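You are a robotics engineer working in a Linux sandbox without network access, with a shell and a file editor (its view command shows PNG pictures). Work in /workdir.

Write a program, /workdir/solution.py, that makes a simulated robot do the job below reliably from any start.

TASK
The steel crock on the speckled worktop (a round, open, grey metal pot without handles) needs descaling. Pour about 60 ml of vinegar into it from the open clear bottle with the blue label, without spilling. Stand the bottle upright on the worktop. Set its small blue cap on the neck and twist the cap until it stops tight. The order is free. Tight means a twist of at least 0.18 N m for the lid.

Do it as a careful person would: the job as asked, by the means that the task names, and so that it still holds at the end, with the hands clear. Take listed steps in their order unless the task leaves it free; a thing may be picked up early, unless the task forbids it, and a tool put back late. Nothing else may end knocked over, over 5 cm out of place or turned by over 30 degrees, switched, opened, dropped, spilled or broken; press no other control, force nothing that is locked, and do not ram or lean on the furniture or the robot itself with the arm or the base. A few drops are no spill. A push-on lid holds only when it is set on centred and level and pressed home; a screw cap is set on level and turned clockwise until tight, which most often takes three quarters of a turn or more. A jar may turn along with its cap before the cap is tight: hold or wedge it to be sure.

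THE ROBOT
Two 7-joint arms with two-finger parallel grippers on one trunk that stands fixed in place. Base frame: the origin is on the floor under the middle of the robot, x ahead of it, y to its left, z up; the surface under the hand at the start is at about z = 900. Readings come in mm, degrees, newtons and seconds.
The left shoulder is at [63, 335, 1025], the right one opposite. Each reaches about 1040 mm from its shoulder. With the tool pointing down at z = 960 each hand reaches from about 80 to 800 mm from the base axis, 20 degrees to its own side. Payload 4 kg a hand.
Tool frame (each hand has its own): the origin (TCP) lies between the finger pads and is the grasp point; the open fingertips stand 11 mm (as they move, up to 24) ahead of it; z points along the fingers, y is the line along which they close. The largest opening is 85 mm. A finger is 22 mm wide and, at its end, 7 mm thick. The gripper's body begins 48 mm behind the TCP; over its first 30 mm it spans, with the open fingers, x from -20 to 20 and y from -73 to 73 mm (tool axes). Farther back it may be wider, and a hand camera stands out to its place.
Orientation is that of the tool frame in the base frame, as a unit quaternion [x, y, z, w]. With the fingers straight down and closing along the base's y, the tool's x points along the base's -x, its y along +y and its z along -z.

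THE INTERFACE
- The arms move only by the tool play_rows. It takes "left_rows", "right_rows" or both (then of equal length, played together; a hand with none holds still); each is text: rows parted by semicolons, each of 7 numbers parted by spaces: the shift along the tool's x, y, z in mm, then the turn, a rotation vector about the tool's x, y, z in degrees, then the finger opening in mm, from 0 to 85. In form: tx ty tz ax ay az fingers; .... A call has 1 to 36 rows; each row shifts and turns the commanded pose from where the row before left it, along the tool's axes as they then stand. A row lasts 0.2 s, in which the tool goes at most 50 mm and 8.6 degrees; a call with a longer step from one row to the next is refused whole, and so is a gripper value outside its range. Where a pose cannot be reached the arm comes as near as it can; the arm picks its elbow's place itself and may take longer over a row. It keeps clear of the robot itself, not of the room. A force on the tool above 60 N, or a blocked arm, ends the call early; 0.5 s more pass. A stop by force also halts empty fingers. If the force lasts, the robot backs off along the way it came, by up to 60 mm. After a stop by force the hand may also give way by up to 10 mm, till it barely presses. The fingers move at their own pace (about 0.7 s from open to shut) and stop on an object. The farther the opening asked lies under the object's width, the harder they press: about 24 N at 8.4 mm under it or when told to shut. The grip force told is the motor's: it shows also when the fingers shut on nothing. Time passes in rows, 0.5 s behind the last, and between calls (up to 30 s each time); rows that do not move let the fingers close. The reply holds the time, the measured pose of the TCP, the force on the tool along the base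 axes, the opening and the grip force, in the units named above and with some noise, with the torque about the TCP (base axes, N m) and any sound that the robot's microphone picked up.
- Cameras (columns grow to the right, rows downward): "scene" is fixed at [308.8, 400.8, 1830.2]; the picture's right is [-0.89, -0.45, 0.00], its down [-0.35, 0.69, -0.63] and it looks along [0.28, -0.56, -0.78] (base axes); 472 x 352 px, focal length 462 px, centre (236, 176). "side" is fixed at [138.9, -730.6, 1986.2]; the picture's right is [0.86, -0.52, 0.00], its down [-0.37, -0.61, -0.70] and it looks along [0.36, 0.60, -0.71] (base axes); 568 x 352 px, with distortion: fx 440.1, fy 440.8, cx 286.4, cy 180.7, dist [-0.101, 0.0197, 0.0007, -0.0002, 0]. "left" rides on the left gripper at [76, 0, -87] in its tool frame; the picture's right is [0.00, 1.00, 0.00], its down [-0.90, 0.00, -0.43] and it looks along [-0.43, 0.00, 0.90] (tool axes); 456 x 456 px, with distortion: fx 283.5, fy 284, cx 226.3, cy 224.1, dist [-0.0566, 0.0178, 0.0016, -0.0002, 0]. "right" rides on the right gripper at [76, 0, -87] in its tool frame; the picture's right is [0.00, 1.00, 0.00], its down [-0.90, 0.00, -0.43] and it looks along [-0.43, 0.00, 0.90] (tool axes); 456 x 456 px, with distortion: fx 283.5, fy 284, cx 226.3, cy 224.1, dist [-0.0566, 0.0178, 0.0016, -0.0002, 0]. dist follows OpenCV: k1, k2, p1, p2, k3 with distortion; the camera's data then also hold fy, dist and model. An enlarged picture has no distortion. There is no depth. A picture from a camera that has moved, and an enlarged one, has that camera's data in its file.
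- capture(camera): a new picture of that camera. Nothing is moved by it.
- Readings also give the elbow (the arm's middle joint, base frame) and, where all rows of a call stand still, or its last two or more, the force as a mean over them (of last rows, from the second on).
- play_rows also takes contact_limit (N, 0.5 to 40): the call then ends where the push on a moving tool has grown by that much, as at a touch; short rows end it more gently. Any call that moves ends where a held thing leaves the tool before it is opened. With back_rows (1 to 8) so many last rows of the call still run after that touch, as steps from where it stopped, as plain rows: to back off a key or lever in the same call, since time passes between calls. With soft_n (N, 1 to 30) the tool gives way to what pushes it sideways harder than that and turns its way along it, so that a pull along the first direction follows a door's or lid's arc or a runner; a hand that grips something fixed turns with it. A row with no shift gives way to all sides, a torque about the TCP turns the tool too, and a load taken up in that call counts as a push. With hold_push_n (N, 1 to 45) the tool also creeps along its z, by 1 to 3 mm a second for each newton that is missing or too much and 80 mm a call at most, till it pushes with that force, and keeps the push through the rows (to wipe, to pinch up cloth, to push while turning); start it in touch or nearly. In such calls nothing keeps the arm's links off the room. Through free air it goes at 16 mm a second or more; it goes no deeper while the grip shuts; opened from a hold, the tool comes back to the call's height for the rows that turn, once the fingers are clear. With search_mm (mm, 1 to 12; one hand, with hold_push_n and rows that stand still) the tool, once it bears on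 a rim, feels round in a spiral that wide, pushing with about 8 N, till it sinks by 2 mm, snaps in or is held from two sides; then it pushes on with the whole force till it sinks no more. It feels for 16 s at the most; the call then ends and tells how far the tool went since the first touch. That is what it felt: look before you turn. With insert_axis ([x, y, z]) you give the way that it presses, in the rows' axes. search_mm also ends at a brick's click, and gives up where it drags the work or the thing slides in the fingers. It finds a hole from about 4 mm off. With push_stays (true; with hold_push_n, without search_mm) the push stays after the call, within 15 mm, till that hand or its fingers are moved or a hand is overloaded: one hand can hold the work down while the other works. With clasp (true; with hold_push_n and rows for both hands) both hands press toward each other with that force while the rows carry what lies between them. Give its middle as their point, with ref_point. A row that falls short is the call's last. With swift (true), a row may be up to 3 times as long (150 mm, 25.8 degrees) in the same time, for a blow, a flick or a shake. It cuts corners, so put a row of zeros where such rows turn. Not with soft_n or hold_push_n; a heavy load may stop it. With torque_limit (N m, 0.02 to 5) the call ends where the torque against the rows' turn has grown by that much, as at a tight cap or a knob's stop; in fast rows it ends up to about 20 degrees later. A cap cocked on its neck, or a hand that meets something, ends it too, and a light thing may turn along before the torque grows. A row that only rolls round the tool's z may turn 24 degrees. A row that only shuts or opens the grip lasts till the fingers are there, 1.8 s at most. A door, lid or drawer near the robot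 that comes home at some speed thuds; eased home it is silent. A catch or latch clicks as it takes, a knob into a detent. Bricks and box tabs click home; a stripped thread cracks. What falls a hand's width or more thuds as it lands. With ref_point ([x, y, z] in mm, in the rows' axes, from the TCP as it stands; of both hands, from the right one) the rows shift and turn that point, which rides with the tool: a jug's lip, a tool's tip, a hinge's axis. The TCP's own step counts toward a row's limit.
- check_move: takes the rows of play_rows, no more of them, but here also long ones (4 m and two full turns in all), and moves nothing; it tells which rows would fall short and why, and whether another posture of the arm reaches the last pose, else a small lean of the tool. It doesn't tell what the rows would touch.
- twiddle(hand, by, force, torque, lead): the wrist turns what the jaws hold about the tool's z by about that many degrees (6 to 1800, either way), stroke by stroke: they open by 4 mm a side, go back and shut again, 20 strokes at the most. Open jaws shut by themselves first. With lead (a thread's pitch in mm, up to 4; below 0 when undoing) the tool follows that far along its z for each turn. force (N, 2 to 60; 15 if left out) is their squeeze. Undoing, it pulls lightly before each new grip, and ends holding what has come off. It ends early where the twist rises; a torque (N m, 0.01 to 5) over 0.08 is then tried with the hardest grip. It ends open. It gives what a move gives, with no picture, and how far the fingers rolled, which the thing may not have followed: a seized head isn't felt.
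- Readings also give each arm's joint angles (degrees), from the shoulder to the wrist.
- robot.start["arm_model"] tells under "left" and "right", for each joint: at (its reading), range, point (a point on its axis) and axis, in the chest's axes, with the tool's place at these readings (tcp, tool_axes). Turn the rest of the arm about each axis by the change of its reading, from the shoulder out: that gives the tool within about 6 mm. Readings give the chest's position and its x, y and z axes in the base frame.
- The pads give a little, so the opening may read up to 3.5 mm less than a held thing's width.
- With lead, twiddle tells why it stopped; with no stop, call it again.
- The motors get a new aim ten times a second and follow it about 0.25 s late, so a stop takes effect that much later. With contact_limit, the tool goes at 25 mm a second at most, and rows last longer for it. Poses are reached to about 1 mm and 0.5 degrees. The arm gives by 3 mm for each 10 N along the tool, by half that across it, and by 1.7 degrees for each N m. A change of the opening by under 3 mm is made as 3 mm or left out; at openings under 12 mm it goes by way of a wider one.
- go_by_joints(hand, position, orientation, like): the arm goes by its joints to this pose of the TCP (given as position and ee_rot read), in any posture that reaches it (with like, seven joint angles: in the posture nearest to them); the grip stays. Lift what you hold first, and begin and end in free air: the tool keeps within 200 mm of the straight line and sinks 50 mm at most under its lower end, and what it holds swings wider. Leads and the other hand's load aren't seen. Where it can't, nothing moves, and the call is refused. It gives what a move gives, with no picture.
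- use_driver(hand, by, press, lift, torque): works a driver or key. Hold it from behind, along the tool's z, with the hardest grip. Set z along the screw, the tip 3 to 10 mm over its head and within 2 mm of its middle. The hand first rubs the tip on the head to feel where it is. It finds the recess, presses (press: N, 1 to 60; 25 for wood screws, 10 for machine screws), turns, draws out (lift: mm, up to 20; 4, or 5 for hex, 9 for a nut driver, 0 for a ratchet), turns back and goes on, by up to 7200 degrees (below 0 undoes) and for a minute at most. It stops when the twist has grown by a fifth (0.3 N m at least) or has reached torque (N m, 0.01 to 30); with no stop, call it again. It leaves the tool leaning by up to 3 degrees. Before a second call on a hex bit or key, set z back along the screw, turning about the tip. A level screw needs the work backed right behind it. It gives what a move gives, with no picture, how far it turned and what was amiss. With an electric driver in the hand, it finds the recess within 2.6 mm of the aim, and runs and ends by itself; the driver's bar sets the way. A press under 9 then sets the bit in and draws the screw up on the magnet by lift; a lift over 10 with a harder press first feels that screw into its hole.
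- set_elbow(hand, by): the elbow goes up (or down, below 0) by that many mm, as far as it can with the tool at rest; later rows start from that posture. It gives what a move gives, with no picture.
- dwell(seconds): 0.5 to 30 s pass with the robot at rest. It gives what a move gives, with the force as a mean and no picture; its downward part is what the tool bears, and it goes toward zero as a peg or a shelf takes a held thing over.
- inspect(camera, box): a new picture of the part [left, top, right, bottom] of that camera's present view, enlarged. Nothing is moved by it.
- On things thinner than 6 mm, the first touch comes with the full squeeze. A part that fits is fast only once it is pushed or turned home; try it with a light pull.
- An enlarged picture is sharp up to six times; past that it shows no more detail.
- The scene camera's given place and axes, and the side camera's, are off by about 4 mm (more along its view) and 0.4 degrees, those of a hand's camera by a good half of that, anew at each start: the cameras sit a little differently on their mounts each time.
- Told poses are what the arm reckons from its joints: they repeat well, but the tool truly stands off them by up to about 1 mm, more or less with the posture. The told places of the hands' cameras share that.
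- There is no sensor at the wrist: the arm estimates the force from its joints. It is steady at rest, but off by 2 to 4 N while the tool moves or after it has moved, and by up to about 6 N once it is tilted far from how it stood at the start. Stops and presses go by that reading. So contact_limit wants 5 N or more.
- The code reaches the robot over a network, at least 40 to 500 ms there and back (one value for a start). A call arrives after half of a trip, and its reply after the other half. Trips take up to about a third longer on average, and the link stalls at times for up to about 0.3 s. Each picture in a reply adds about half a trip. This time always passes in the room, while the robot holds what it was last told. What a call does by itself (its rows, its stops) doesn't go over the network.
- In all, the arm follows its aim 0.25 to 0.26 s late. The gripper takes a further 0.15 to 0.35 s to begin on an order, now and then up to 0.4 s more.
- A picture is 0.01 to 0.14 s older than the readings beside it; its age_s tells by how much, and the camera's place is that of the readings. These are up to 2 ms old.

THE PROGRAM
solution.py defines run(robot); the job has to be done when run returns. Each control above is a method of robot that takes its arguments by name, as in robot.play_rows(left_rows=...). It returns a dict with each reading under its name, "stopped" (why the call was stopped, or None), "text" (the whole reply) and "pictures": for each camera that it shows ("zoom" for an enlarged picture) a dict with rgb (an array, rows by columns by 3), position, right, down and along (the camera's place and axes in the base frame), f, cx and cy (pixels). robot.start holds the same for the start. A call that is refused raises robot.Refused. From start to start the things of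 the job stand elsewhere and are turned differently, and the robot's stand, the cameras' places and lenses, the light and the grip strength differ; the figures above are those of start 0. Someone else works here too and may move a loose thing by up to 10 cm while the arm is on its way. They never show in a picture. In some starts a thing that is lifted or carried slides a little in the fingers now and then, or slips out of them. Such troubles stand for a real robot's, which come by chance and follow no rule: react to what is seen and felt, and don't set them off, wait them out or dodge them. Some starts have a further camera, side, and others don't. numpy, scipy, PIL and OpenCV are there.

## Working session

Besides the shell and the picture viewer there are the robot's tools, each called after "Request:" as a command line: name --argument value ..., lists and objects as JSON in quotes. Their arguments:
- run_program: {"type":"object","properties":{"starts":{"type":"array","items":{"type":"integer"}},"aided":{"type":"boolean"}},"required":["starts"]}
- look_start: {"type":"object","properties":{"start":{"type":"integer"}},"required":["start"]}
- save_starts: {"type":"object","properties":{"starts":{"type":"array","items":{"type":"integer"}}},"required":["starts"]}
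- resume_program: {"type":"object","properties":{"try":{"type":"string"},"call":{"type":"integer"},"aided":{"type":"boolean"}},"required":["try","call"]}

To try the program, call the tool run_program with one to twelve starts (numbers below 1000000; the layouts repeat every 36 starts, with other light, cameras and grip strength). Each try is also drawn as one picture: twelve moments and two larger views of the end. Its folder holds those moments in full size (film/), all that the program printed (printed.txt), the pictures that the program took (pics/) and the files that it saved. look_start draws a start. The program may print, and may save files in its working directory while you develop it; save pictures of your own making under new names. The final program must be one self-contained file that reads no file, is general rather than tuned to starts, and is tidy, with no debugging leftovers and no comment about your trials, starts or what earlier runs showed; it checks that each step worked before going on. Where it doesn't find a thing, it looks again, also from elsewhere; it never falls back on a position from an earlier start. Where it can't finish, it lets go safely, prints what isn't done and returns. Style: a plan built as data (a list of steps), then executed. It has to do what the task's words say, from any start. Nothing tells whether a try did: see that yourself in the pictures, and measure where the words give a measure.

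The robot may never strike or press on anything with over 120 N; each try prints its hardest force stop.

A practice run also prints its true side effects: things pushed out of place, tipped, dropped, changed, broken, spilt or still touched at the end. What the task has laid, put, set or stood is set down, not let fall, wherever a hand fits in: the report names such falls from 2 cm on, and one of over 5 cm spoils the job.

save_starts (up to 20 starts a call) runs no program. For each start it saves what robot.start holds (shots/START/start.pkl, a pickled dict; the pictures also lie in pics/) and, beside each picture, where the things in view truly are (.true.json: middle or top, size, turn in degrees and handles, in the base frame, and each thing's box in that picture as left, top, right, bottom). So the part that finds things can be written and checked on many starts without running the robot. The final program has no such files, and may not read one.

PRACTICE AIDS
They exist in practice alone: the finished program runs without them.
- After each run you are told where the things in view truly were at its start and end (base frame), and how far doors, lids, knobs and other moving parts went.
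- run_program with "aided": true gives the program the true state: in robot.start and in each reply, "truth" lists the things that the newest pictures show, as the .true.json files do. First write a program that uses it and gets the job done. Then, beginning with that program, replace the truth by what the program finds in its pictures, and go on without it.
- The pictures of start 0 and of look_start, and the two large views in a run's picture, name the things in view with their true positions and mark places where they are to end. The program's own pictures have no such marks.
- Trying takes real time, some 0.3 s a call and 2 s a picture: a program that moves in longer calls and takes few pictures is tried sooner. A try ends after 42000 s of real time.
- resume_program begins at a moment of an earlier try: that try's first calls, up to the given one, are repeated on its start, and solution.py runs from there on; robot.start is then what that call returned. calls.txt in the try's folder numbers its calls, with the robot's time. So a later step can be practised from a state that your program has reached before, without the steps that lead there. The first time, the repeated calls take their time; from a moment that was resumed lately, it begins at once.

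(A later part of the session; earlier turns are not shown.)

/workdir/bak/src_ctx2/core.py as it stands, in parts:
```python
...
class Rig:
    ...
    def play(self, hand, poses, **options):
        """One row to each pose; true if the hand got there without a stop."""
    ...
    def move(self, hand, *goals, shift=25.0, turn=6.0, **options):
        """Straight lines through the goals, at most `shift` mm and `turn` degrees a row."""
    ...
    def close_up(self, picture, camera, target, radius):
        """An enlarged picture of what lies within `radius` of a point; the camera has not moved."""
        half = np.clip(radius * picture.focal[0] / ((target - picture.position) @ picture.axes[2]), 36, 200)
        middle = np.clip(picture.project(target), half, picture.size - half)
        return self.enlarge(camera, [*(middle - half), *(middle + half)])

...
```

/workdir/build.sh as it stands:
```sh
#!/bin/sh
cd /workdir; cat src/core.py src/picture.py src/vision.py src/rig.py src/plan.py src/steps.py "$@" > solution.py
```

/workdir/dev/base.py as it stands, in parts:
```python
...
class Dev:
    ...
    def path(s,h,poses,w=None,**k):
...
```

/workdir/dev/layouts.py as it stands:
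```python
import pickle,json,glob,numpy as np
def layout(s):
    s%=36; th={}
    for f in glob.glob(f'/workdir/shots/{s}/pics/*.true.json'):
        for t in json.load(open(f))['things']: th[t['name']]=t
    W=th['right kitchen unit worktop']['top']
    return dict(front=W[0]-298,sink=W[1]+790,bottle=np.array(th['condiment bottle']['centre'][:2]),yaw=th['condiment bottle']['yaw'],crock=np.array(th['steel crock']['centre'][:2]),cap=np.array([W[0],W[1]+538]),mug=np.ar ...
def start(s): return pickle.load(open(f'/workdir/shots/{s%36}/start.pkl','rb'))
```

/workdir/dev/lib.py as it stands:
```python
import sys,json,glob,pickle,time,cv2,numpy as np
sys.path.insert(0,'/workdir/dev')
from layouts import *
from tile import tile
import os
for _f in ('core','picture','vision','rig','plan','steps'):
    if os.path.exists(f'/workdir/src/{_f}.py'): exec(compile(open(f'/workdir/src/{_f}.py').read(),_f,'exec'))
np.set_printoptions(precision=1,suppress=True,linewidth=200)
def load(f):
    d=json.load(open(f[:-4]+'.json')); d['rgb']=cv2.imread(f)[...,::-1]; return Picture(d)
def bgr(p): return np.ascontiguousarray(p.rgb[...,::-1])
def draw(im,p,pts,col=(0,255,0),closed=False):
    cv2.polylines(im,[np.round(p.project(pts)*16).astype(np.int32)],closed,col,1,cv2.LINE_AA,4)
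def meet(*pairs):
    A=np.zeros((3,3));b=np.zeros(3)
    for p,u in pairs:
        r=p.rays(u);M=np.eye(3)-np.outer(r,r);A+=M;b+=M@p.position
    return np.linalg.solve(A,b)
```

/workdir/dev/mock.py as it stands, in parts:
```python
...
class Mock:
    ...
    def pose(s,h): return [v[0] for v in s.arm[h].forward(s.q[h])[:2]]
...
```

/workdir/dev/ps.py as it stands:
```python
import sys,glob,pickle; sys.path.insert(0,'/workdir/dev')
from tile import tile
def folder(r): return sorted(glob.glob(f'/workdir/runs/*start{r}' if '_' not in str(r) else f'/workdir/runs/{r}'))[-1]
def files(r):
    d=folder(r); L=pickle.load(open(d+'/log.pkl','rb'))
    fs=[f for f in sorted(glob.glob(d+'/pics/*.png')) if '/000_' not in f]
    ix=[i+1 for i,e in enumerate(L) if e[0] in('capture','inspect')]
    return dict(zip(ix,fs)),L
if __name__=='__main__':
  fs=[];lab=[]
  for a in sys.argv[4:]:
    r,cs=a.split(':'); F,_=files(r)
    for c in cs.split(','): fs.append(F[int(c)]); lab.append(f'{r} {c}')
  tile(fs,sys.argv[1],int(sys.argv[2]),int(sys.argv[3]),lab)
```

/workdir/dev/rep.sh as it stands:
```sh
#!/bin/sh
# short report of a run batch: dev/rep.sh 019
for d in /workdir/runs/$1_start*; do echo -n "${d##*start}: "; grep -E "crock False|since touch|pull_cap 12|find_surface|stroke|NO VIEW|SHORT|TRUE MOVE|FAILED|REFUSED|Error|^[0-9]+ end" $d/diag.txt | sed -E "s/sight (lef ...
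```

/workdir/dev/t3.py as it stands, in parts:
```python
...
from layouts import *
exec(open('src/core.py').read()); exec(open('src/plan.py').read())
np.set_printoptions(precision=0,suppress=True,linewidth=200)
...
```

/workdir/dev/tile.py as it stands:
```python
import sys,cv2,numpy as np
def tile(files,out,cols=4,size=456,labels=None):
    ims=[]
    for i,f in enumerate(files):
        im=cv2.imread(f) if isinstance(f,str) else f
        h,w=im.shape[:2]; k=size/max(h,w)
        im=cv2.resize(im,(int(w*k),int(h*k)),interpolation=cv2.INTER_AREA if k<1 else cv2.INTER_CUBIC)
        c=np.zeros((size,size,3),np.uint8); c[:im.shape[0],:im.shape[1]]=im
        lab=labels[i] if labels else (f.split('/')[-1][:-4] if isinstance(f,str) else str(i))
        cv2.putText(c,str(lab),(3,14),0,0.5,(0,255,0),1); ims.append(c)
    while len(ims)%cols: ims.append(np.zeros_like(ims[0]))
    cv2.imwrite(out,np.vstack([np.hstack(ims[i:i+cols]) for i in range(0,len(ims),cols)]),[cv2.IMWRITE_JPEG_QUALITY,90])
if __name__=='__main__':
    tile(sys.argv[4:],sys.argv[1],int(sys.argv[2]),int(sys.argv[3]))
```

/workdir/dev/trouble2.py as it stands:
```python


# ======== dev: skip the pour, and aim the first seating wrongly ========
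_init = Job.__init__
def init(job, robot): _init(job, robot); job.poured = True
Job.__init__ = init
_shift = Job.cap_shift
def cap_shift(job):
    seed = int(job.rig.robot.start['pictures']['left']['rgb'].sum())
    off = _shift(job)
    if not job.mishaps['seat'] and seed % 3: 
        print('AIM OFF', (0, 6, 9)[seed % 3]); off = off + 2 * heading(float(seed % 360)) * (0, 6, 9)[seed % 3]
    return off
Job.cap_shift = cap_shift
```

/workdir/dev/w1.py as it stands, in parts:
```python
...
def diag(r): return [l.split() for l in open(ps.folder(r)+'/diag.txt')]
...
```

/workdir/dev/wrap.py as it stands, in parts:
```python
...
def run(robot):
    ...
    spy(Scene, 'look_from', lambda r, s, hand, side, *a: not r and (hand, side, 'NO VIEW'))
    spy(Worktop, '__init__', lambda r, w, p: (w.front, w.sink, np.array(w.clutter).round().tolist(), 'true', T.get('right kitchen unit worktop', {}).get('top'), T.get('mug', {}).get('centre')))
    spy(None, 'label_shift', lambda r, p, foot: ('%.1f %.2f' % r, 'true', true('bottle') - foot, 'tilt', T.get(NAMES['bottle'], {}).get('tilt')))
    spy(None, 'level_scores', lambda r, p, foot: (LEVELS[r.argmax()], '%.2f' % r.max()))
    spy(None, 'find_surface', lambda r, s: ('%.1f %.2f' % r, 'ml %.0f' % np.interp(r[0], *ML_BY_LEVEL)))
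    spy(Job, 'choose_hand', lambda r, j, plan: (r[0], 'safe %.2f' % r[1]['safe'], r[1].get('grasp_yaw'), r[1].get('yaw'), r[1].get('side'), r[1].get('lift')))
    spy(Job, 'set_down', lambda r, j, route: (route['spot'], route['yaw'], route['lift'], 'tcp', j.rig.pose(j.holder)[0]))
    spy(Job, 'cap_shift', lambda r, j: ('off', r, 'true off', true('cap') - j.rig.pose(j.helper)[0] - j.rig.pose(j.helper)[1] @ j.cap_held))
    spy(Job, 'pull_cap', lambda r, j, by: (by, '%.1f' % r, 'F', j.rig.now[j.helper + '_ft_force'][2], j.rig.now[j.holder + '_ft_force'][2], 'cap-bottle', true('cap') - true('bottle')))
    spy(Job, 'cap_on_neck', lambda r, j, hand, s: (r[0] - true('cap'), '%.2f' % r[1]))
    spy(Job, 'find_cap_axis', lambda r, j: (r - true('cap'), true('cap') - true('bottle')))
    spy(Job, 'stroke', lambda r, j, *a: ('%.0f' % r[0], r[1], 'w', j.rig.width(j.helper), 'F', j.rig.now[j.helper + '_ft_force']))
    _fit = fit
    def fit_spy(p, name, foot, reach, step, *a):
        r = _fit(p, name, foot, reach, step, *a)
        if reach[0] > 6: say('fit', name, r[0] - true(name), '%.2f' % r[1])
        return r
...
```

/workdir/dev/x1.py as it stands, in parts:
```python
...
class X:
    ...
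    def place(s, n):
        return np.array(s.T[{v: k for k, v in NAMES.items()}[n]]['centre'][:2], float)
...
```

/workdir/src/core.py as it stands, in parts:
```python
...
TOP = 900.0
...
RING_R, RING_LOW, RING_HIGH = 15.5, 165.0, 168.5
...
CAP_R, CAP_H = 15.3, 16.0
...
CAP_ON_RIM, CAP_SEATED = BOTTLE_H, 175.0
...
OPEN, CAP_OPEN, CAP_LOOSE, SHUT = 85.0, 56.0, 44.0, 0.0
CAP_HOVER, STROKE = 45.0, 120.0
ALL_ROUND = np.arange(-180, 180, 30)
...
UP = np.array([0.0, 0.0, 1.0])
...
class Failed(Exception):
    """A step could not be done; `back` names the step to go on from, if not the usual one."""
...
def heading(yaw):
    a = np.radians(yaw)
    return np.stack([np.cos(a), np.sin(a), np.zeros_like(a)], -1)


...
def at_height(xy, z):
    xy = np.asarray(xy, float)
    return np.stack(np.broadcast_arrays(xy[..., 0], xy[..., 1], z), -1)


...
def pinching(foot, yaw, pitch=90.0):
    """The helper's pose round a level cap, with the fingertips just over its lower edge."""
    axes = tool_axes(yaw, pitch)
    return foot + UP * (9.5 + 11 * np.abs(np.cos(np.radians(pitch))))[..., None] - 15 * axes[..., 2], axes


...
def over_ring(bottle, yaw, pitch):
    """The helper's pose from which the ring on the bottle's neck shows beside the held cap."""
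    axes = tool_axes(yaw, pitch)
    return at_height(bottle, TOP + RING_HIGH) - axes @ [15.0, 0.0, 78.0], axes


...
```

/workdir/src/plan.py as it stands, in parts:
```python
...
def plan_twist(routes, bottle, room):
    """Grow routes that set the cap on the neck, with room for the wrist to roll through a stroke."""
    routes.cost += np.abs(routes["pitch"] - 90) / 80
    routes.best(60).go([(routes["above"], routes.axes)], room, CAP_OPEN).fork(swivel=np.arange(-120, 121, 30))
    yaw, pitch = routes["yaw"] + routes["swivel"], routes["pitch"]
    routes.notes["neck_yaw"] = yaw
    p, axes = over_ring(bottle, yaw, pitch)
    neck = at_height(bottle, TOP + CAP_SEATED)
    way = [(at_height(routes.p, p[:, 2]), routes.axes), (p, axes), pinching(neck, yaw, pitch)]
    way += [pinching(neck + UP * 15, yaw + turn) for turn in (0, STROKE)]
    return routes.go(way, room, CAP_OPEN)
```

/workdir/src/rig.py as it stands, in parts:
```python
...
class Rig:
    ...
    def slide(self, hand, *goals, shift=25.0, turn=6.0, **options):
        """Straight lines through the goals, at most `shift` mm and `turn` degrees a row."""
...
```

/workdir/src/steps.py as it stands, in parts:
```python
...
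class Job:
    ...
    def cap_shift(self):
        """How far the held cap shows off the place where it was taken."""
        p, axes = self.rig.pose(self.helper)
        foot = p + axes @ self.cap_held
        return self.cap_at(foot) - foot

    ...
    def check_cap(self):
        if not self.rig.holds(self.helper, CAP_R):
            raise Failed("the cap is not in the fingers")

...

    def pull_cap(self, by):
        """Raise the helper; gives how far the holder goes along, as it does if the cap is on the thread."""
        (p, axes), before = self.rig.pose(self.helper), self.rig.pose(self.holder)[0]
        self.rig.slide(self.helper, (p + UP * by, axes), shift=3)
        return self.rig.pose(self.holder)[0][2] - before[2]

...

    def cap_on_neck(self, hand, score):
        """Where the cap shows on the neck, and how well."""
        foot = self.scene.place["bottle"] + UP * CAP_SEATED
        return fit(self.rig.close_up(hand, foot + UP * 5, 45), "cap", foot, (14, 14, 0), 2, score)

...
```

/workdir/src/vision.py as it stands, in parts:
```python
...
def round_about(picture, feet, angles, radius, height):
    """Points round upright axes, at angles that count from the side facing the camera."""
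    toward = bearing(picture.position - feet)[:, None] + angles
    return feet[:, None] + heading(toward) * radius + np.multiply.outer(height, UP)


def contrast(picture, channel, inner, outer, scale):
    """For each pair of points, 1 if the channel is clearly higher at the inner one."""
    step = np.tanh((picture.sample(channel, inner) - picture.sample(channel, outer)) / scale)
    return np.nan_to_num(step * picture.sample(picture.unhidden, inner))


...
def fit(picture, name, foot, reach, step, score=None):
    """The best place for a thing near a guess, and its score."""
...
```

```bash
cd /workdir; python3 - <<'EOF'
import pickle,glob,numpy as np
np.set_printoptions(precision=1,suppress=True,linewidth=200)
for d in sorted(glob.glob('runs/024_start*')):
    L=pickle.load(open(d+'/log.pkl','rb')); print(d[-4:])
    for i,(n,k,r,_) in enumerate(L):
        if 'search_mm' in k:
            h,o=('left','right') if 'left_rows' in k else ('right','left')
            def rel(r):
                T={t['name']:t for t in r['truth']}
                try: return np.subtract(T['lid']['centre'],T['condiment bottle']['centre'])-[0,0,91], T['lid'].get('yaw'),T['lid'].get('tilt'),T['condiment bottle'].get('yaw')
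                except KeyError: return None
            r0=L[i-1][2]; r2=L[i+1][2]
            print('  before',rel(r0)[0][:2],'touch',r.get(f'the {h} tool went since the first touch'),'z',r[h+'_position'][2],rel(r),'| pulled',rel(r2)[0],'helper dz %.1f holder dz %.1f'%(r2[h+'_position'][2]-r[h+'_position'][2],r2[o+'_position'][2]-r[o+'_position'][2]), (r['stopped'] or '')[28:60])
EOF
```

```text
4604
  before [8. 4.] touch [-0.8, 0.3, 0.0] z 1112.7 (array([ 9.,  4., 11.]), -90.0, 1, 59.0) | pulled [ 7.  4. 19.] helper dz 7.9 holder dz 0.0 
  before [-2.  0.] touch [2.4, 0.8, -11.3] z 1101.0 (array([0., 0., 0.]), -90.0, 0, 60.0) | pulled [ 0.  1. 12.] helper dz 11.8 holder dz -0.3 : it sank and bears again, or is
  before [1. 1.] touch [0.4, -0.4, -0.2] z 1100.8 (array([1., 0., 0.]), -92.0, 0, 60.0) | pulled [1. 0. 8.] helper dz 8.7 holder dz -0.1 
  before [2. 0.] touch [-2.2, 0.5, -11.6] z 1100.5 (array([0., 1., 0.]), -91.0, 0, 60.0) | pulled [ 1.  1. 12.] helper dz 12.0 holder dz -0.1 : it sank and bears again, or is
  before [-2.  2.] touch [2.6, -2.8, -11.5] z 1100.7 (array([ 0., -1.,  0.]), -91.0, 0, 60.0) | pulled [ 0. -1. 12.] helper dz 12.2 holder dz -0.1 : it sank and bears again, or is
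  before [-1. -2.] touch [2.6, 0.5, -11.6] z 1100.5 (array([ 1., -1.,  0.]), -91.0, 1, 60.0) | pulled [ 1. -1. 12.] helper dz 12.0 holder dz -0.1 : it sank and bears again, or is
4681
  before [ 8. -3.] touch [0.6, 0.2, 0.4] z 1110.4 (array([ 8.,  0., 11.]), -61.0, 1, -180.0) | pulled [10. -4. 20.] helper dz 8.9 holder dz -0.2 
  before [0. 0.] touch [1.7, -0.6, 0.1] z 1096.8 (array([1., 0., 0.]), -62.0, 1, -180.0) | pulled [ 2. -2.  8.] helper dz 8.6 holder dz -0.1 
  before [ 1. -1.] touch [0.0, 0.5, 0.0] z 1096.7 (array([1., 0., 0.]), -64.0, 0, 180.0) | pulled [ 1. -1.  9.] helper dz 9.4 holder dz 0.1 
  before [3. 1.] touch [-3.8, -1.0, -12.4] z 1096.9 (array([0., 0., 0.]), -63.0, 0, -180.0) | pulled [-1.  0. 11.] helper dz 11.9 holder dz -0.1 ): it sank and bears again, or i
  before [-2.  3.] touch [-0.5, -2.6, -11.5] z 1096.9 (array([-1.,  0.,  0.]), -63.0, 1, -180.0) | pulled [-1.  0. 12.] helper dz 12.5 holder dz -0.1 ): it sank and bears again, or i
  before [-2. -2.] touch [0.1, 2.9, -11.4] z 1096.9 (array([-1.,  1.,  0.]), -63.0, 1, -180.0) | pulled [-2.  1. 12.] helper dz 12.4 holder dz -0.1 ): it sank and bears again, or i
4718
  before [-7. -3.] touch [-0.8, -0.5, 0.0] z 1111.6 (array([-9., -4., 11.]), -89.0, 0, 174.0) | pulled [-10.  -6.  20.] helper dz 8.8 holder dz 0.0 
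  before [1. 0.] touch [-1.3, -1.0, -0.2] z 1099.9 (array([ 0., -1.,  0.]), -90.0, 1, 176.0) | pulled [-1. -2.  8.] helper dz 8.6 holder dz 0.0 
  before [1. 0.] touch [0.3, -0.1, -0.2] z 1099.5 (array([ 1., -1.,  0.]), -90.0, 1, 179.0) | pulled [ 0. -1. -1.] helper dz 2.8 holder dz 2.6 
4756
  before [ 6. -2.] touch [-0.4, -0.4, 0.0] z 1110.9 (array([ 5., -2., 11.]), -121.0, 0, 72.0) | pulled [ 4. -2. 20.] helper dz 8.6 holder dz 0.0 
  before [1. 0.] touch [-0.1, -0.3, 0.0] z 1099.5 (array([0., 0., 0.]), -121.0, 0, 73.0) | pulled [ 1. -1.  9.] helper dz 8.9 holder dz 0.0 
  before [0. 0.] touch [-0.7, -0.3, 0.2] z 1099.4 (array([-1.,  0.,  0.]), -122.0, 0, 74.0) | pulled [0. 0. 0.] helper dz 4.3 holder dz 4.1 
4795
  before [6. 7.] touch [-0.1, 0.4, 0.0] z 1111.0 (array([ 5.,  7., 11.]), -90.0, 0, 151.0) | pulled [ 5.  7. 19.] helper dz 8.3 holder dz 0.0 
  before [-2.  2.] touch [0.1, -2.7, -11.4] z 1099.7 (array([ 0., -1.,  0.]), -89.0, 1, 151.0) | pulled [-1. -1. 12.] helper dz 12.2 holder dz -0.1 ): it sank and bears again, or i
  before [-2.  1.] touch [0.0, -4.1, -11.2] z 1099.9 (array([-1., -1.,  0.]), -90.0, 1, 151.0) | pulled [-1. -2. 12.] helper dz 12.6 holder dz -0.1 ): it sank and bears again, or i
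  before [1. 0.] touch [-2.6, -1.8, -11.6] z 1099.7 (array([-1., -1.,  0.]), -90.0, 1, 151.0) | pulled [-2. -1. 12.] helper dz 12.4 holder dz -0.1 ): it sank and bears again, or i
  before [-4.  3.] touch [1.9, -4.0, -11.5] z 1099.6 (array([-1., -1.,  0.]), -89.0, 1, 151.0) | pulled [-1. -1. 11.] helper dz 11.8 holder dz -0.1 ): it sank and bears again, or i
  before [-5. -1.] touch [1.1, -0.8, -0.2] z 1111.0 (array([-3., -2., 11.]), -89.0, 1, 151.0) | pulled [-5. -1. 20.] helper dz 8.7 holder dz 0.0 
4833
  before [ 7. -3.] touch [-0.2, 0.0, 0.5] z 1110.4 (array([ 5., -4., 12.]), -91.0, 0, 95.0) | pulled [ 9. -5. 20.] helper dz 8.9 holder dz -0.2 
  before [-1.  1.] touch [-0.3, -3.9, -11.6] z 1098.5 (array([0., 0., 0.]), -90.0, 0, 93.0) | pulled [ 0. -1. 12.] helper dz 12.1 holder dz -0.1 ): it sank and bears again, or i
  before [-1.  2.] touch [0.4, -2.8, -11.5] z 1098.6 (array([ 0., -1.,  0.]), -89.0, 0, 93.0) | pulled [ 0. -1. 12.] helper dz 11.9 holder dz -0.2 ): it sank and bears again, or i
  before [2. 1.] touch [-2.0, -0.1, -11.6] z 1098.4 (array([0., 0., 0.]), -90.0, 0, 92.0) | pulled [ 0.  1. 12.] helper dz 12.1 holder dz -0.1 ): it sank and bears again, or i
  before [-4.  4.] touch [1.6, -1.7, 0.0] z 1110.1 (array([-2.,  0., 11.]), -89.0, 1, 91.0) | pulled [-3.  2. 20.] helper dz 8.4 holder dz 0.0 
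  before [-3.  0.] touch [3.2, -0.5, -11.7] z 1098.3 (array([1., 0., 0.]), -90.0, 0, 90.0) | pulled [ 1. -1. 12.] helper dz 13.0 holder dz -0.1 ): it sank and bears again, or i
4871
  before [1. 0.] touch [-2.1, 1.4, 0.1] z 1099.0 (array([-1.,  2.,  0.]), -149.0, 1, -170.0) | pulled [-1.  2.  8.] helper dz 8.5 holder dz -0.1 
  before [-1.  2.] touch [-0.6, 0.1, -0.1] z 1098.9 (array([-1.,  2.,  0.]), -149.0, 1, -166.0) | pulled [-1.  2.  0.] helper dz 3.0 holder dz 2.7 
4910
  before [-1.  6.] touch [-0.1, 0.1, 0.2] z 1110.6 (array([-3.,  5., 11.]), -89.0, 1, 67.0) | pulled [-1.  7. 21.] helper dz 9.2 holder dz -0.2 
  before [ 1. -1.] touch [-0.7, -0.4, -0.2] z 1098.5 (array([ 0., -1.,  0.]), -89.0, 0, 69.0) | pulled [ 1. -1.  9.] helper dz 9.6 holder dz 0.0 
  before [1. 0.] touch [-0.3, -0.7, -0.1] z 1098.6 (array([ 0., -1.,  0.]), -88.0, 0, 72.0) | pulled [ 0.  0. -1.] helper dz 4.7 holder dz 4.9 
4949
  before [0. 1.] touch [-0.5, -2.1, -11.5] z 1101.4 (array([ 0., -1.,  0.]), -61.0, 0, -169.0) | pulled [ 0. -1. 12.] helper dz 12.2 holder dz -0.1 ): it sank and bears again, or i
  before [0. 1.] touch [1.5, -2.1, -11.4] z 1101.7 (array([1., 0., 0.]), -61.0, 1, -169.0) | pulled [ 1.  0. 12.] helper dz 12.1 holder dz -0.1 ): it sank and bears again, or i
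  before [1. 1.] touch [-0.1, -0.2, -0.2] z 1101.5 (array([ 0.,  0., -1.]), -63.0, 0, -165.0) | pulled [0. 0. 0.] helper dz 2.3 holder dz 2.2 
4987
  before [ 5. -2.] touch [-3.2, 4.0, -11.4] z 1101.8 (array([1., 1., 0.]), -120.0, 1, -174.0) | pulled [ 1.  1. 11.] helper dz 11.8 holder dz -0.1 ): it sank and bears again, or i
  before [ 6. -2.] touch [-0.9, 0.3, 0.2] z 1114.0 (array([ 4., -3., 12.]), -120.0, 0, -176.0) | pulled [ 4. -2. 20.] helper dz 8.3 holder dz 0.0 
  before [ 6. -2.] touch [-0.5, -0.6, -0.6] z 1113.3 (array([ 7., -3., 11.]), -119.0, 0, -178.0) | pulled [ 6. -3. 19.] helper dz 8.3 holder dz 0.1 
  before [ 7. -2.] touch [0.1, 0.4, 0.1] z 1113.6 (array([ 7., -2., 11.]), -122.0, 0, -180.0) | pulled [ 6.  1. 20.] helper dz 8.6 holder dz 0.1 
  before [5. 1.] touch [-4.7, 0.7, -11.7] z 1102.0 (array([1., 1., 0.]), -120.0, 1, -180.0) | pulled [ 0.  1. 12.] helper dz 12.2 holder dz -0.3 ): it sank and bears again, or i
  before [ 2. -4.] touch [0.3, 5.8, -11.4] z 1102.3 (array([1., 1., 0.]), -120.0, 1, -180.0) | pulled [ 1.  2. 12.] helper dz 11.8 holder dz 0.0 ): it sank and bears again, or i
5026
  before [ 9. -4.] touch [-0.5, -0.1, 0.3] z 1109.7 (array([10., -3., 12.]), -88.0, 0, 15.0) | pulled [ 7. -2. 20.] helper dz 8.6 holder dz -0.1 
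  before [0. 1.] touch [1.4, 2.2, 0.1] z 1093.3 (array([1., 1., 0.]), -87.0, 0, 15.0) | pulled [1. 2. 9.] helper dz 9.2 holder dz 0.2 
  before [ 3. -2.] touch [-0.3, 1.9, -11.4] z 1093.5 (array([1., 0., 0.]), -86.0, 1, 15.0) | pulled [ 1.  0. 12.] helper dz 11.9 holder dz 0.0 : it sank and bears again, or is
  before [ 5. -1.] touch [-2.4, 1.7, -11.6] z 1093.3 (array([2., 0., 0.]), -87.0, 1, 15.0) | pulled [ 2.  1. 12.] helper dz 12.3 holder dz -0.1 : it sank and bears again, or is
  before [0. 4.] touch [1.4, -4.8, -11.5] z 1093.2 (array([ 1., -1.,  0.]), -86.0, 1, 15.0) | pulled [ 1.  0. 12.] helper dz 12.0 holder dz -0.1 : it sank and bears again, or is
  before [ 2. -6.] touch [-0.4, -0.5, -0.2] z 1104.7 (array([ 3., -7., 11.]), -86.0, 0, 15.0) | pulled [ 3. -7. 20.] helper dz 8.9 holder dz 0.0 
5065
  before [ 0. -1.] touch [0.0, 0.8, -11.5] z 1100.0 (array([0., 0., 0.]), -90.0, 0, -102.0) | pulled [ 1.  0. 12.] helper dz 12.1 holder dz -0.1 ): it sank and bears again, or i
  before [ 1. -1.] touch [1.0, 1.3, -11.5] z 1100.0 (array([0., 0., 0.]), -89.0, 0, -102.0) | pulled [ 1.  0. 12.] helper dz 12.6 holder dz -0.2 ): it sank and bears again, or i
  before [ 0. -1.] touch [0.8, 1.9, -11.4] z 1100.1 (array([0., 0., 0.]), -90.0, 1, -102.0) | pulled [ 1.  1. 11.] helper dz 11.9 holder dz 0.0 ): it sank and bears again, or i
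  before [ 3. -1.] touch [-2.9, 1.5, -11.6] z 1100.0 (array([1., 0., 0.]), -89.0, 0, -102.0) | pulled [ 0.  1. 12.] helper dz 12.0 holder dz -0.1 ): it sank and bears again, or i
  before [-1.  2.] touch [0.9, -2.9, -11.6] z 1100.0 (array([0., 0., 0.]), -89.0, 0, -102.0) | pulled [ 0.  0. 12.] helper dz 12.5 holder dz -0.1 ): it sank and bears again, or i
  before [-1. -4.] touch [2.3, 2.1, -11.4] z 1100.0 (array([ 0., -1.,  0.]), -90.0, 1, -102.0) | pulled [ 1. -1. 12.] helper dz 12.1 holder dz -0.1 ): it sank and bears again, or i
```

```bash
cd /workdir && for d in runs/023_start* runs/024_start*; do echo -n "${d:5}: "; sed -n '/== take the cap/,$p' $d/diag.txt | grep -E "sight .* cap|fit cap|cap_shift|fit bottle|pitch" | head -6 | sed -E "s/^[0-9]+ //; s/np.float64//g; s/\{'yaw.*'pitch': \(([0-9.]+)\).*/p\1/; s/cap_shift.*true off/T/; s/sight (left|right) cap True/S/; s/  +/ /g" | tr '\n' ';'; echo; done
```

```text
023_start4238: S [2.2 2.5];fit cap [2. 2.8 0. ] 0.90;p66.0;fit cap [ 2.9 0.9 -0.2] 0.89;fit bottle [2.9 0.6 0. ] 0.72;fit cap [3.3 0.9 0.1] 0.85;
023_start4248: S [-3.2 5.2];fit cap [-3.8 5.8 0. ] 0.91;p90.0;fit cap [-4.1 4.4 -1.7] 0.87;fit bottle [-3.6 3.9 0. ] 0.81;fit cap [-4.1 5.3 -1.4] 0.72;
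023_start4287: S [-2.8 -0.2];fit cap [-2.5 0.2 0. ] 0.92;fit cap [-1.7 0.2 -3. ] 0.87;fit cap [-0.6 -0.9 -3. ] 0.56;fit cap [-1.2 -0.2 -3. ] 0.55;fit cap [ 1.4 0.2 -3. ] 0.53;
023_start4325: S [1. 1.2];fit cap [-1.8 -0.2 0. ] 0.92;p114.0;fit cap [-0.3 2.1 -0.1] 0.73;fit bottle [0.6 2.4 0. ] 0.73;fit cap [ 0.3 2. -0.6] 0.75;
023_start4366: S [-1. -2.2];fit cap [-0.5 -1.5 0. ] 0.95;p102.0;fit cap [-1.3 -1.6 -0. ] 0.65;fit bottle [-1. -1.3 0. ] 0.80;fit cap [-0.9 -1.5 -0.3] 0.72;
023_start4407: S [-1. 0.5];fit cap [-0.5 0.2 0. ] 0.92;p78.0;fit cap [-1. 1. -0.1] 0.87;fit bottle [-2.9 0.1 0. ] 0.63;fit cap [-2.2 -0. -0.5] 0.75;
023_start4451: S [ 1.5 -2.5];fit cap [ 2. -1.8 0. ] 0.93;p78.0;fit cap [ 2.2 -2.7 0.1] 0.84;fit bottle [-0.6 -2.1 0. ] 0.64;fit cap [ 3. -2.2 -0. ] 0.80;
023_start4477: S [ 0.8 -3. ];fit cap [ 0. -2.8 0. ] 0.94;p90.0;fit cap [ 0.1 -3.3 -0.7] 0.80;fit bottle [ 0.6 -2.2 0. ] 0.75;fit cap [-0.5 -3.2 -0.7] 0.72;
023_start4520: S [ 4. -1.];fit cap [ 3.8 -0.2 0. ] 0.91;p78.0;fit cap [ 3.6 -1.3 0.2] 0.90;fit bottle [ 3.7 -1.4 0. ] 0.51;fit cap [ 2.7 -1.3 -0.1] 0.71;
023_start4564: S [ 1.8 -0.8];fit cap [ 0.5 -1. 0. ] 0.91;p102.0;fit cap [ 1. -2.4 0.3] 0.81;fit bottle [2.1 0.2 0. ] 0.79;fit cap [ 1.6 -0.6 0. ] 0.79;
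023_start4604: S [3.2 1.2];fit cap [5. 1. 0.] 0.81;p102.0;fit cap [ 1.9 1.5 -0.2] 0.54;fit bottle [2.9 1.1 0. ] 0.74;fit cap [-2.1 2.3 -0.8] 0.59;
023_start4643: S [1.8 2.2];fit cap [1. 1.8 0. ] 0.93;p78.0;fit cap [ 1.8 2.3 -1.3] 0.89;fit bottle [2.5 1.8 0. ] 0.61;fit cap [ 1.4 2.8 -2. ] 0.80;
024_start4604: S [2. 3.];fit cap [3.5 4. 0. ] 0.77;p102.0;fit cap [1. 1.6 0.2] 0.51;T [-3.5 -3.3 -0.2];fit bottle [1.5 3.3 0. ] 0.77;
024_start4681: S [-3.8 1.8];fit cap [-4. 2. 0.] 0.95;p90.0;fit cap [-4.9 -1.5 -0. ] 0.92;T [5.1 0.5 0. ];fit bottle [-4.4 0.2 0. ] 0.64;
024_start4718: S [-0.5 -1.8];fit cap [-1.2 -2. 0. ] 0.91;p90.0;fit cap [-1.4 -1.9 0.7] 0.81;T [ 1.4 1.2 -0.7];fit bottle [-0.2 -1.8 0. ] 0.42;
024_start4756: S [0.5 3. ];S [0.8 1.2];fit cap [0.8 0.5 0. ] 0.91;p90.0;fit cap [ 0.5 -0.5 -0.1] 0.89;T [-0.5 0.2 0.1];
024_start4795: S [0. 0.];fit cap [ 0.5 -1. 0. ] 0.93;p90.0;fit cap [-0. -0.4 -0.2] 0.88;T [0. 0.4 0.2];fit bottle [-1.9 0.4 0. ] 0.56;
024_start4833: S [-0.5 -1.5];fit cap [-0.5 -1.8 0. ] 0.94;p90.0;fit cap [-0.8 -2.1 0.3] 0.86;T [ 0.8 1.9 -0.3];fit bottle [-2.6 -0.8 0. ] 0.76;
024_start4871: S [-0.5 1.5];fit cap [0. 1.5 0. ] 0.81;p90.0;fit cap [-0.1 1.5 -0.3] 0.91;T [-0.2 -0.5 0.3];fit bottle [-0.3 1.2 0. ] 0.45;
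024_start4910: S [ 0. -1.8];fit cap [-0.2 -0.8 0. ] 0.91;p90.0;fit cap [-0.3 -1.9 0.3] 0.91;T [ 0.3 1.7 -0.3];fit bottle [ 0.1 -1.3 0. ] 0.80;
024_start4949: S [ 1.5 -1.5];fit cap [ 1.2 -0.8 0. ] 0.92;p102.0;fit cap [ 1.9 -0.8 0.3] 0.96;T [-1.9 -0.7 -0.3];fit bottle [2.1 0.1 0. ] 0.80;
024_start4987: S [-3.2 2.5];fit cap [-6. 2. 0.] 0.82;p114.0;fit cap [-5.2 4.6 -0.3] 0.74;T [ 4.9 -4.1 0.3];fit bottle [0.2 2.4 0. ] 0.69;
024_start5026: S [-2.2 1.8];fit cap [-3.2 1.5 0. ] 0.93;p90.0;fit cap [-3.6 2.4 -1.6] 0.88;T [ 3.1 -1.4 1.6];fit bottle [-2.4 2.2 0. ] 0.85;
024_start5065: S [-0.2 0.8];fit cap [-0.2 1.2 0. ] 0.91;p90.0;fit cap [-0.7 1.8 -0.3] 0.84;T [ 0.7 -1.8 0.3];fit bottle [-1. 0.6 0. ] 0.72;
```

```bash
cd /workdir && python3 - <<'EOF'
import pickle,glob,numpy as np,os
for d in sorted(glob.glob('runs/018_start*')):
    if not os.path.exists(d+'/log.pkl'): print(d,os.listdir(d)); continue
    L=pickle.load(open(d+'/log.pkl','rb')); t=0; out=[]
    for n,k,r,dt in L:
        t2=r.get('t',t); out.append((round(dt),n,'search_mm' in k,round(t2-t,1))); t=t2
    print(d[-4:],len(L),sorted(out)[::-1][:4],'last',out[-1])
EOF
tail -n 4 runs/018_start*/printed.txt | cut -c1-200 | head -60
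```

```text
2472 146 [(1402, 'dwell', False, 8.9), (1306, 'play_rows', True, 19.3), (873, 'play_rows', False, 6.5), (810, 'play_rows', False, 13.3)] last (6, 'inspect', False, 0.0)
runs/018_start2510 ['solution.py', 'diag.txt', 'printed.txt']
2548 300 [(1268, 'dwell', False, 8.8), (1072, 'play_rows', False, 7.7), (721, 'play_rows', False, 7.0), (721, 'dwell', False, 8.8)] last (98, 'play_rows', False, 4.6)
runs/018_start2587 ['solution.py', 'diag.txt', 'printed.txt']
2593 128 [(1456, 'play_rows', True, 19.0), (1221, 'dwell', False, 8.8), (1014, 'play_rows', False, 7.1), (963, 'play_rows', False, 12.0)] last (8, 'inspect', False, 0.0)
2630 121 [(1369, 'dwell', False, 8.6), (851, 'play_rows', False, 6.3), (784, 'play_rows', False, 8.0), (500, 'play_rows', False, 4.9)] last (11, 'inspect', False, 0.0)
runs/018_start2668 ['solution.py', 'diag.txt', 'printed.txt']
2713 193 [(1336, 'dwell', False, 8.7), (855, 'play_rows', False, 6.9), (798, 'play_rows', False, 6.4), (781, 'dwell', False, 8.8)] last (5, 'inspect', False, 0.0)
2756 129 [(1380, 'play_rows', True, 18.9), (1358, 'play_rows', False, 12.0), (1311, 'dwell', False, 8.7), (773, 'play_rows', False, 6.3)] last (10, 'inspect', False, 0.0)
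2801 119 [(1415, 'play_rows', True, 18.9), (1292, 'dwell', False, 8.7), (988, 'play_rows', False, 6.8), (939, 'play_rows', False, 9.8)] last (10, 'inspect', False, 0.0)
2840 155 [(1073, 'dwell', False, 8.5), (1037, 'play_rows', False, 7.4), (942, 'play_rows', True, 18.9), (840, 'play_rows', False, 7.8)] last (2, 'inspect', False, 0.0)
2879 124 [(1111, 'dwell', False, 8.7), (1110, 'play_rows', False, 10.5), (1110, 'play_rows', False, 7.5), (894, 'play_rows', True, 10.7)] last (9, 'inspect', False, 0.0)
==> runs/018_start2472/printed.txt <==
stand the bottle on the worktop: play_rows was refused: the controller broke the call off; the robot may have moved
Done.

==> runs/018_start2510/printed.txt <==

==> runs/018_start2548/printed.txt <==
pour 60 ml into the crock: too little has left the bottle
pour 60 ml into the crock: too little has left the bottle
pour 60 ml into the crock: too little has left the bottle
Not done: pour 60 ml into the crock; stand the bottle on the worktop; steady the bottle; take the cap; set the cap on the neck; twist the cap tight; let go

==> runs/018_start2587/printed.txt <==

==> runs/018_start2593/printed.txt <==
Done.

==> runs/018_start2630/printed.txt <==
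Done.

==> runs/018_start2668/printed.txt <==

==> runs/018_start2713/printed.txt <==
pour 60 ml into the crock: too little has left the bottle
take the bottle: the bottle slid in the fingers
find the things: the bottle slipped out of the fingers
Done.

==> runs/018_start2756/printed.txt <==
Done.

==> runs/018_start2801/printed.txt <==
Done.

==> runs/018_start2840/printed.txt <==
Done.

==> runs/018_start2879/printed.txt <==
Done.
```

```bash
cd /workdir && cat > dev/c7.py <<'EOF'
import sys,re
sys.path.insert(0,'/workdir/dev')
from lib import *
from ps import files
D=[]
for d in sorted(glob.glob('/workdir/runs/02[234]_start*')):
    F,L=files(d.split('/')[-1]); lines=open(d+'/diag.txt').read().splitlines(); last=None; grip=None
    def info(n,name):
        k=L[n-1][1]; h=k['camera']
        r=[e[2] for e in L[:n] if 'left_position' in e[2]][-1]
        t=[t for t in L[n-1][2]['truth'] if t['name']==name]
        if not t: return None
        return dict(f=F[n],true=np.array(t[0]['centre'],float)-UP*{'lid':9,'condiment bottle':93}[name],axes=Rotation.from_quat(r[h+'_ee_rot']).as_matrix(),tilt=t[0].get('tilt'))
    step=''
    for l in lines:
        if '==' in l: step=l
        m=re.match(r'(\d+) fit (cap|bottle)',l)
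        if not m: continue
        n=int(m[1])
        if m[2]=='cap' and 'take the cap' in step: grip=info(n,'lid')
        elif m[2]=='cap' and 'set the cap' in step: last=info(n,'lid')
        elif m[2]=='bottle' and 'set the cap' in step and grip and last:
            neck=info(n,'condiment bottle')
            if neck: D.append((d[14:],grip,last,neck)); break
pickle.dump(D,open('/workdir/v/c7.pkl','wb')); print(len(D))
EOF
python3 dev/c7.py; cat > dev/c8.py <<'EOF'
import sys
sys.path.insert(0,'/workdir/dev')
from lib import *
D=pickle.load(open('/workdir/v/c7.pkl','rb'))
def variant(wfar,light):
    def score(picture, feet, margin):
        angles = np.arange(-172.5, 180, 15); near = np.abs(angles) < 90
        outline=lambda g: round_about(picture, feet, angles, CAP_R + g, np.where(near, -g, CAP_H + g))
        i,o=outline(-margin),outline(margin)
        c=contrast(picture, picture.blue, i, o, 0.4)
        if light:
            c=np.where(near,c,np.maximum(c,light*np.abs(contrast(picture,picture.light,i,o,0.4))))
        return np.average(c,-1,np.where(near,1,wfar))
    return score
def yawframe(e,axes):
    y=axes[:,1]; x=np.cross(UP,y); return np.array([e@x,e@y])
P={}
for row in D:
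    for k in row[1:]: P[k['f']]=load(k['f'])
neck={r[0]:yawframe(fit(P[r[3]['f']],'bottle',r[3]['true'],(16,16,0),2)[0]-r[3]['true'],r[3]['axes']) for r in D}
for name,sc in [('now',cap_score),('far.5',variant(.5,0)),('far.2',variant(.2,0)),('far0',variant(0,0)),('light',variant(1,1)),('light.7',variant(1,.7))]:
    E=[]
    for r in D:
        E.append([yawframe(fit(P[k['f']],'cap',k['true'],(8,8,0),2,sc)[0]-k['true'],k['axes'])-neck[r[0]] for k in r[1:3]])
    E=np.array(E)
    print(name); 
    for lab,e in ('grip',E[:,0]),('hover',E[:,1]),('mean',E.mean(1)): print('  ',lab,e.mean(0),e.std(0),np.sort(np.linalg.norm(e,axis=1))[-6:])
    if name=='now':
        for r,e in zip(D,E): print('     ',r[0],'%.0f'%np.degrees(np.arccos(-r[1]['axes'][2,2])*np.sign(r[1]['axes'][2,0])),e.ravel())
EOF
python3 dev/c8.py
```

```text
33
now
   grip [0.4 0.1] [1.8 0.8] [2.5 2.8 2.9 4.4 4.5 4.7]
   hover [0.7 0.2] [1.6 0.5] [2.2 2.5 2.8 2.8 2.8 6. ]
   mean [0.6 0.1] [1.6 0.5] [2.5 2.7 2.8 2.9 3.  5.4]
      022_start3774 -0 [0.2 1.3 0.  1.2]
      022_start3850 0 [-0.1 -1.2 -2.8  0.2]
      022_start3856 0 [-2.1  1.  -1.5  0. ]
      022_start3955 24 [-0.5 -0.1 -0.2  0.3]
      022_start3967 0 [-0.2 -0.1  1.2 -0.4]
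      022_start4005 12 [1.2 0.4 0.6 1.1]
      022_start4044 -0 [-4.4 -0.7 -1.5  0.3]
      022_start4087 0 [-0.3 -1.1 -0.4  0.8]
      022_start4125 -0 [0.6 0.6 0.6 0.4]
      023_start4238 24 [ 0.8 -0.6  0.5 -0.3]
      023_start4248 1 [ 1.4 -1.1  2.  -0. ]
      023_start4287 -12 [ 2.   0.4  2.  -0. ]
      023_start4325 -24 [ 4.4 -0.1  1.3  0.7]
      023_start4366 -12 [-0.  -0.6  0.3  0.1]
      023_start4407 12 [2.3 1.  2.2 0.1]
      023_start4451 12 [ 2.8 -0.3  2.8  0.5]
      023_start4477 0 [-0.1  0.9  0.4  1.2]
      023_start4520 12 [-0.  -1.3 -0.3 -0.2]
      023_start4564 -12 [ 2.2  0.8  2.8 -0.2]
      023_start4604 -12 [-2.  -0.2  1.3  0.2]
      023_start4643 12 [-0.9  1.5 -0.4  0.6]
      024_start4604 -12 [-2.1 -0.3  1.2 -1.1]
      024_start4681 -0 [-0.  -0.   1.3  0.5]
      024_start4718 -0 [-1.3 -0.  -1.7 -0.3]
      024_start4756 0 [ 0.3 -0.2 -0.2 -0.1]
      024_start4795 0 [ 2.9  0.   2.4 -0.3]
      024_start4833 0 [ 2.5 -0.3  2.1  0.2]
      024_start4871 -0 [0.3 1.6 0.3 0.1]
      024_start4910 -0 [-0.9  0.1 -0.2  0.8]
      024_start4949 -12 [0.3 0.8 1.  0.3]
      024_start4987 -24 [ 4.7 -0.1  6.  -0.6]
      024_start5026 -0 [-0.1  1.1  0.1 -0.2]
      024_start5065 -0 [ 0.3 -1.  -0.1 -1.1]
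far.5
   grip [0.7 0.1] [1.6 0.8] [2.5 2.7 2.8 2.9 4.4 4.5]
   hover [0.7 0.1] [1.6 0.6] [2.5 2.5 2.5 2.7 3.  6. ]
   mean [0.7 0.1] [1.5 0.6] [2.3 2.6 2.6 2.7 3.  5.3]
far.2
   grip [0.9 0. ] [1.5 0.8] [2.6 2.8 2.9 2.9 4.4 4.5]
   hover [1.  0.1] [1.4 0.6] [2.  2.2 2.5 2.7 2.8 6. ]
   mean [0.9 0.1] [1.3 0.5] [2.4 2.5 2.6 2.7 3.  5.3]
far0
   grip [1.4 0.1] [1.2 0.9] [2.8 3.2 3.2 3.6 4.2 4.3]
   hover [1.3 0.1] [1.2 0.9] [2.5 2.6 2.7 3.  3.3 6. ]
   mean [1.4 0.1] [1.2 0.7] [2.6 2.6 2.9 3.2 3.3 5.1]
light
   grip [0.5 0.1] [1.6 0.8] [2.5 2.5 2.5 2.8 4.  4.4]
   hover [0.8 0.1] [1.7 0.6] [2.5 2.6 3.  3.2 4.3 6.1]
   mean [0.7 0.1] [1.5 0.6] [2.5 2.5 2.6 2.7 4.3 5.1]
light.7
   grip [0.6 0.1] [1.6 0.8] [2.5 2.5 2.8 2.9 4.4 4.7]
   hover [0.7 0.2] [1.6 0.6] [2.2 2.5 2.5 2.8 3.2 6. ]
   mean [0.6 0.1] [1.5 0.6] [2.3 2.6 2.7 2.8 2.9 5.4]
```

```bash
cd /workdir && python3 - <<'EOF'
def sub(p,a,b):
    s=open(p).read(); assert s.count(a)==1,(p,a,s.count(a)); open(p,'w').write(s.replace(a,b))
S='src/steps.py'
s=open(S).read()
a=s.index("    def pull_cap(self, by):"); b=s.index("    def cap_on_neck(")
s=s[:a]+'''    def cap_takes(self):
        """Turn the cap a little and pull it lightly; on the thread it takes the bottle and the holder along."""
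        rig, hand = self.rig, self.helper

        def hands_apart():
            return rig.pose(hand)[0][2] - rig.pose(self.holder)[0][2]

        p, axes = rig.pose(hand)
        turned = Rotation.from_rotvec(-UP * FIRST_TURN, degrees=True).as_matrix() @ axes
        rig.slide(hand, (p + (axes - turned) @ self.cap_held - UP * 2, turned), turn=3)
        before, (p, axes) = hands_apart(), rig.pose(hand)
        rig.slide(hand, (p + UP * PULL, axes), shift=3)
        if hands_apart() - before > PULL / 3:
            return False
        p, axes = rig.pose(hand)
        rig.slide(hand, (p - UP * (PULL - 2), axes), shift=3)
        return True

    def seat_cap(self):
        """Line the cap up with the ring on the neck, and let it feel its way down onto the thread."""
        rig, hand, yaw, bottle = self.rig, self.helper, self.cap_route["neck_yaw"], self.scene.place["bottle"]
        over, axes = over_ring(bottle, yaw, self.cap_route["pitch"])
        p, now = rig.pose(hand)
        self.way_out[hand] = [(over, axes)]
        rig.move(hand, (at_height(p, over[2]), now), (over, axes), shift=15)
        self.check_cap()
        # A cap that seems shifted may have slid sideways or upward, so half of the shift is believed.
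        tries = self.mishaps["seat"]
        aside = heading(yaw) * (0, 4, -4)[tries % 3] - self.cap_shift() / 2
        neck, score = fit(rig.close_up(hand, bottle + UP * RING_HIGH, 45), "bottle", bottle, (16, 16, 0), 2)
        on_rim = at_height((neck if score > 0.3 else bottle) + aside, TOP + CAP_ON_RIM) - axes @ self.cap_held
        rig.move(hand, (on_rim + UP * 22, axes), (on_rim + UP * 8, axes), shift=8)
        rig.slide(hand, (on_rim - UP * 24, axes), shift=2, contact_limit=6)
        if tries or on_rim[2] - rig.pose(hand)[0][2] < 8:
            rig.play(hand, [rig.pose(hand)] * 2, hold_push_n=6, search_mm=4, insert_axis=(axes.T @ -UP).tolist())
        self.check_cap()
        if not self.cap_takes():
            self.mishaps["seat"] += 1
            raise Failed("the cap did not take on the thread")
        self.cap_held, self.scene.place["cap"] = None, bottle

'''+s[b:]
open(S,'w').write(s)
sub('src/core.py','CAP_HOVER, STROKE = 45.0, 120.0','CAP_HOVER, PULL = 45.0, 12.0\nFIRST_TURN, STROKE = 15.0, 120.0')
sub('src/plan.py','''    way = [(at_height(routes.p, p[:, 2]), routes.axes), (p, axes), pinching(neck, yaw, pitch)]
''','''    way = [(at_height(routes.p, p[:, 2]), routes.axes), (p, axes)]
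    way += [pinching(neck, yaw - turn, pitch) for turn in (0, FIRST_TURN)]
''')
sub('dev/wrap.py',"""lambda r, j, by: (by, '%.1f' % r, 'F',""","""lambda r, j: (r, 'F',""")
sub('dev/wrap.py',"'pull_cap'","'cap_takes'")
sub('dev/rep.sh','pull_cap 12','cap_takes')
EOF
sed -n 18,75p dev/mock.py
```

```text
    def reply(s,stopped=None):
        s.calls+=1; r={'stopped':stopped}
        for h in SIDE:
            p,A=s.pose(h); r.update({h+'_position':p,h+'_ee_rot':Rotation.from_matrix(A).as_quat(),h+'_width':s.w[h],h+'_joint angles':s.q[h]})
        return r
    def dwell(s,seconds): return s.reply()
    def capture(s,camera): return {'pictures':{camera:s.start['pictures'][camera]}}
    def inspect(s,camera,box): return {'pictures':{'zoom':s.start['pictures'][camera]}}
    def go_by_joints(s,hand,position,orientation,like): s.q[hand]=np.array(like); s.hops+=1; return s.reply()
    def play_rows(s,contact_limit=None,search_mm=None,torque_limit=None,hold_push_n=None,insert_axis=None,**k):
        (h,rows),=k.items(); h=h[:-5]; rows=[np.array(r.split(),float) for r in rows.split(';')]; p,A=s.pose(h)
        if search_mm: rows=[np.r_[np.array(insert_axis)*21,0,0,0,0]]; s.sat=True
        for r in rows:
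            assert np.linalg.norm(r[:3])<50 and (np.linalg.norm(r[3:6])<8.6),r
            if torque_limit:
                if s.turned>270: return s.reply('torque')
                s.turned+=r[5]
            p=p+A@r[:3]; A=A@Rotation.from_rotvec(r[3:6],degrees=True).as_matrix()
            q,miss=s.arm[h].follow(s.q[h][None],p[None],A[None],4); s.q[h]=np.clip(q[0],s.arm[h].low,s.arm[h].high); s.slack=min(s.slack,s.arm[h].slack(q)[0]); s.short=max(s.short,miss[0])
            if h in s.held:
                n,loc=s.held[h]; s.T[n]=p+A@loc
                if r[6]>0: del s.held[h]
                if contact_limit and s.T[n][2]<TOP: return s.reply('force')
            if r[6]==0 and h not in s.held:
                s.w[h]=0
                for n,z in (('bottle',58),('cap',25)):
                    if np.linalg.norm(s.T[n]+UP*z-p)<15: s.held[h]=(n,A.T@(s.T[n]-p)); s.w[h]=SIZE[n][0]*2
            elif r[6]>0: s.w[h]=r[6]
        return s.reply()
def trial(n,jig=0,verbose=False):
    m=Mock(n,jig); L=m.L; out=[]
    class W:
        front,sink=L['front'],L['sink']; clutter=[(*L['plate'],115,95)]+([(*L['mug'],80,95)] if L['mug'] is not None else [])
        def __init__(s,p): pass
        def room_at(s,xy):
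            xy=np.array(xy); d=[xy[:,0]-s.front,s.sink-xy[:,1]]+[apart(xy,np.array(c))-c[2]+25 for c in s.clutter]+[apart(xy,m.T0[k])-SIZE[k][0]-10 for k in SIZE]
            return np.min(d,0)
    def sight(self,hand,name,picture=None): self.place[name]=at_height(m.T[name],TOP); self.missing.discard(name); return True
    lib.Worktop=W; Scene.sight=sight; lib.label_shift=lambda p,f:(0.,1.); lib.level_scores=lambda p,f:(LEVELS==41)*0.2; lib.find_surface=lambda s:(41,9)
    lib.fit=lambda p,name,foot,reach,step,score=None:(m.T[name].copy(),1.)
    lib.print=lambda *a:out.append(' '.join(map(str,a)))
    win=Routes.winner
    def winner(self):
        w=win(self)
        if w: info.append(w)
        return w
    info=[]; Routes.winner=winner; jobs=[]; init=Job.__init__
    def ini(self,r): init(self,r); jobs.append(self)
    Job.__init__=ini; lf=Scene.look_from
    def look(self,hand,side,*a):
        ok=lf(self,hand,side,*a)
        if not ok: out.append(f'noview {hand} {side}')
        return ok
    Scene.look_from=look
    t=time.time()
    try: run(m)
    finally: Routes.winner=win; Job.__init__=init; Scene.look_from=lf
    j=jobs[0]; c=j.cap_route; pour=[w for w in info if 'side' in w and 'grasp_yaw' not in w]
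```

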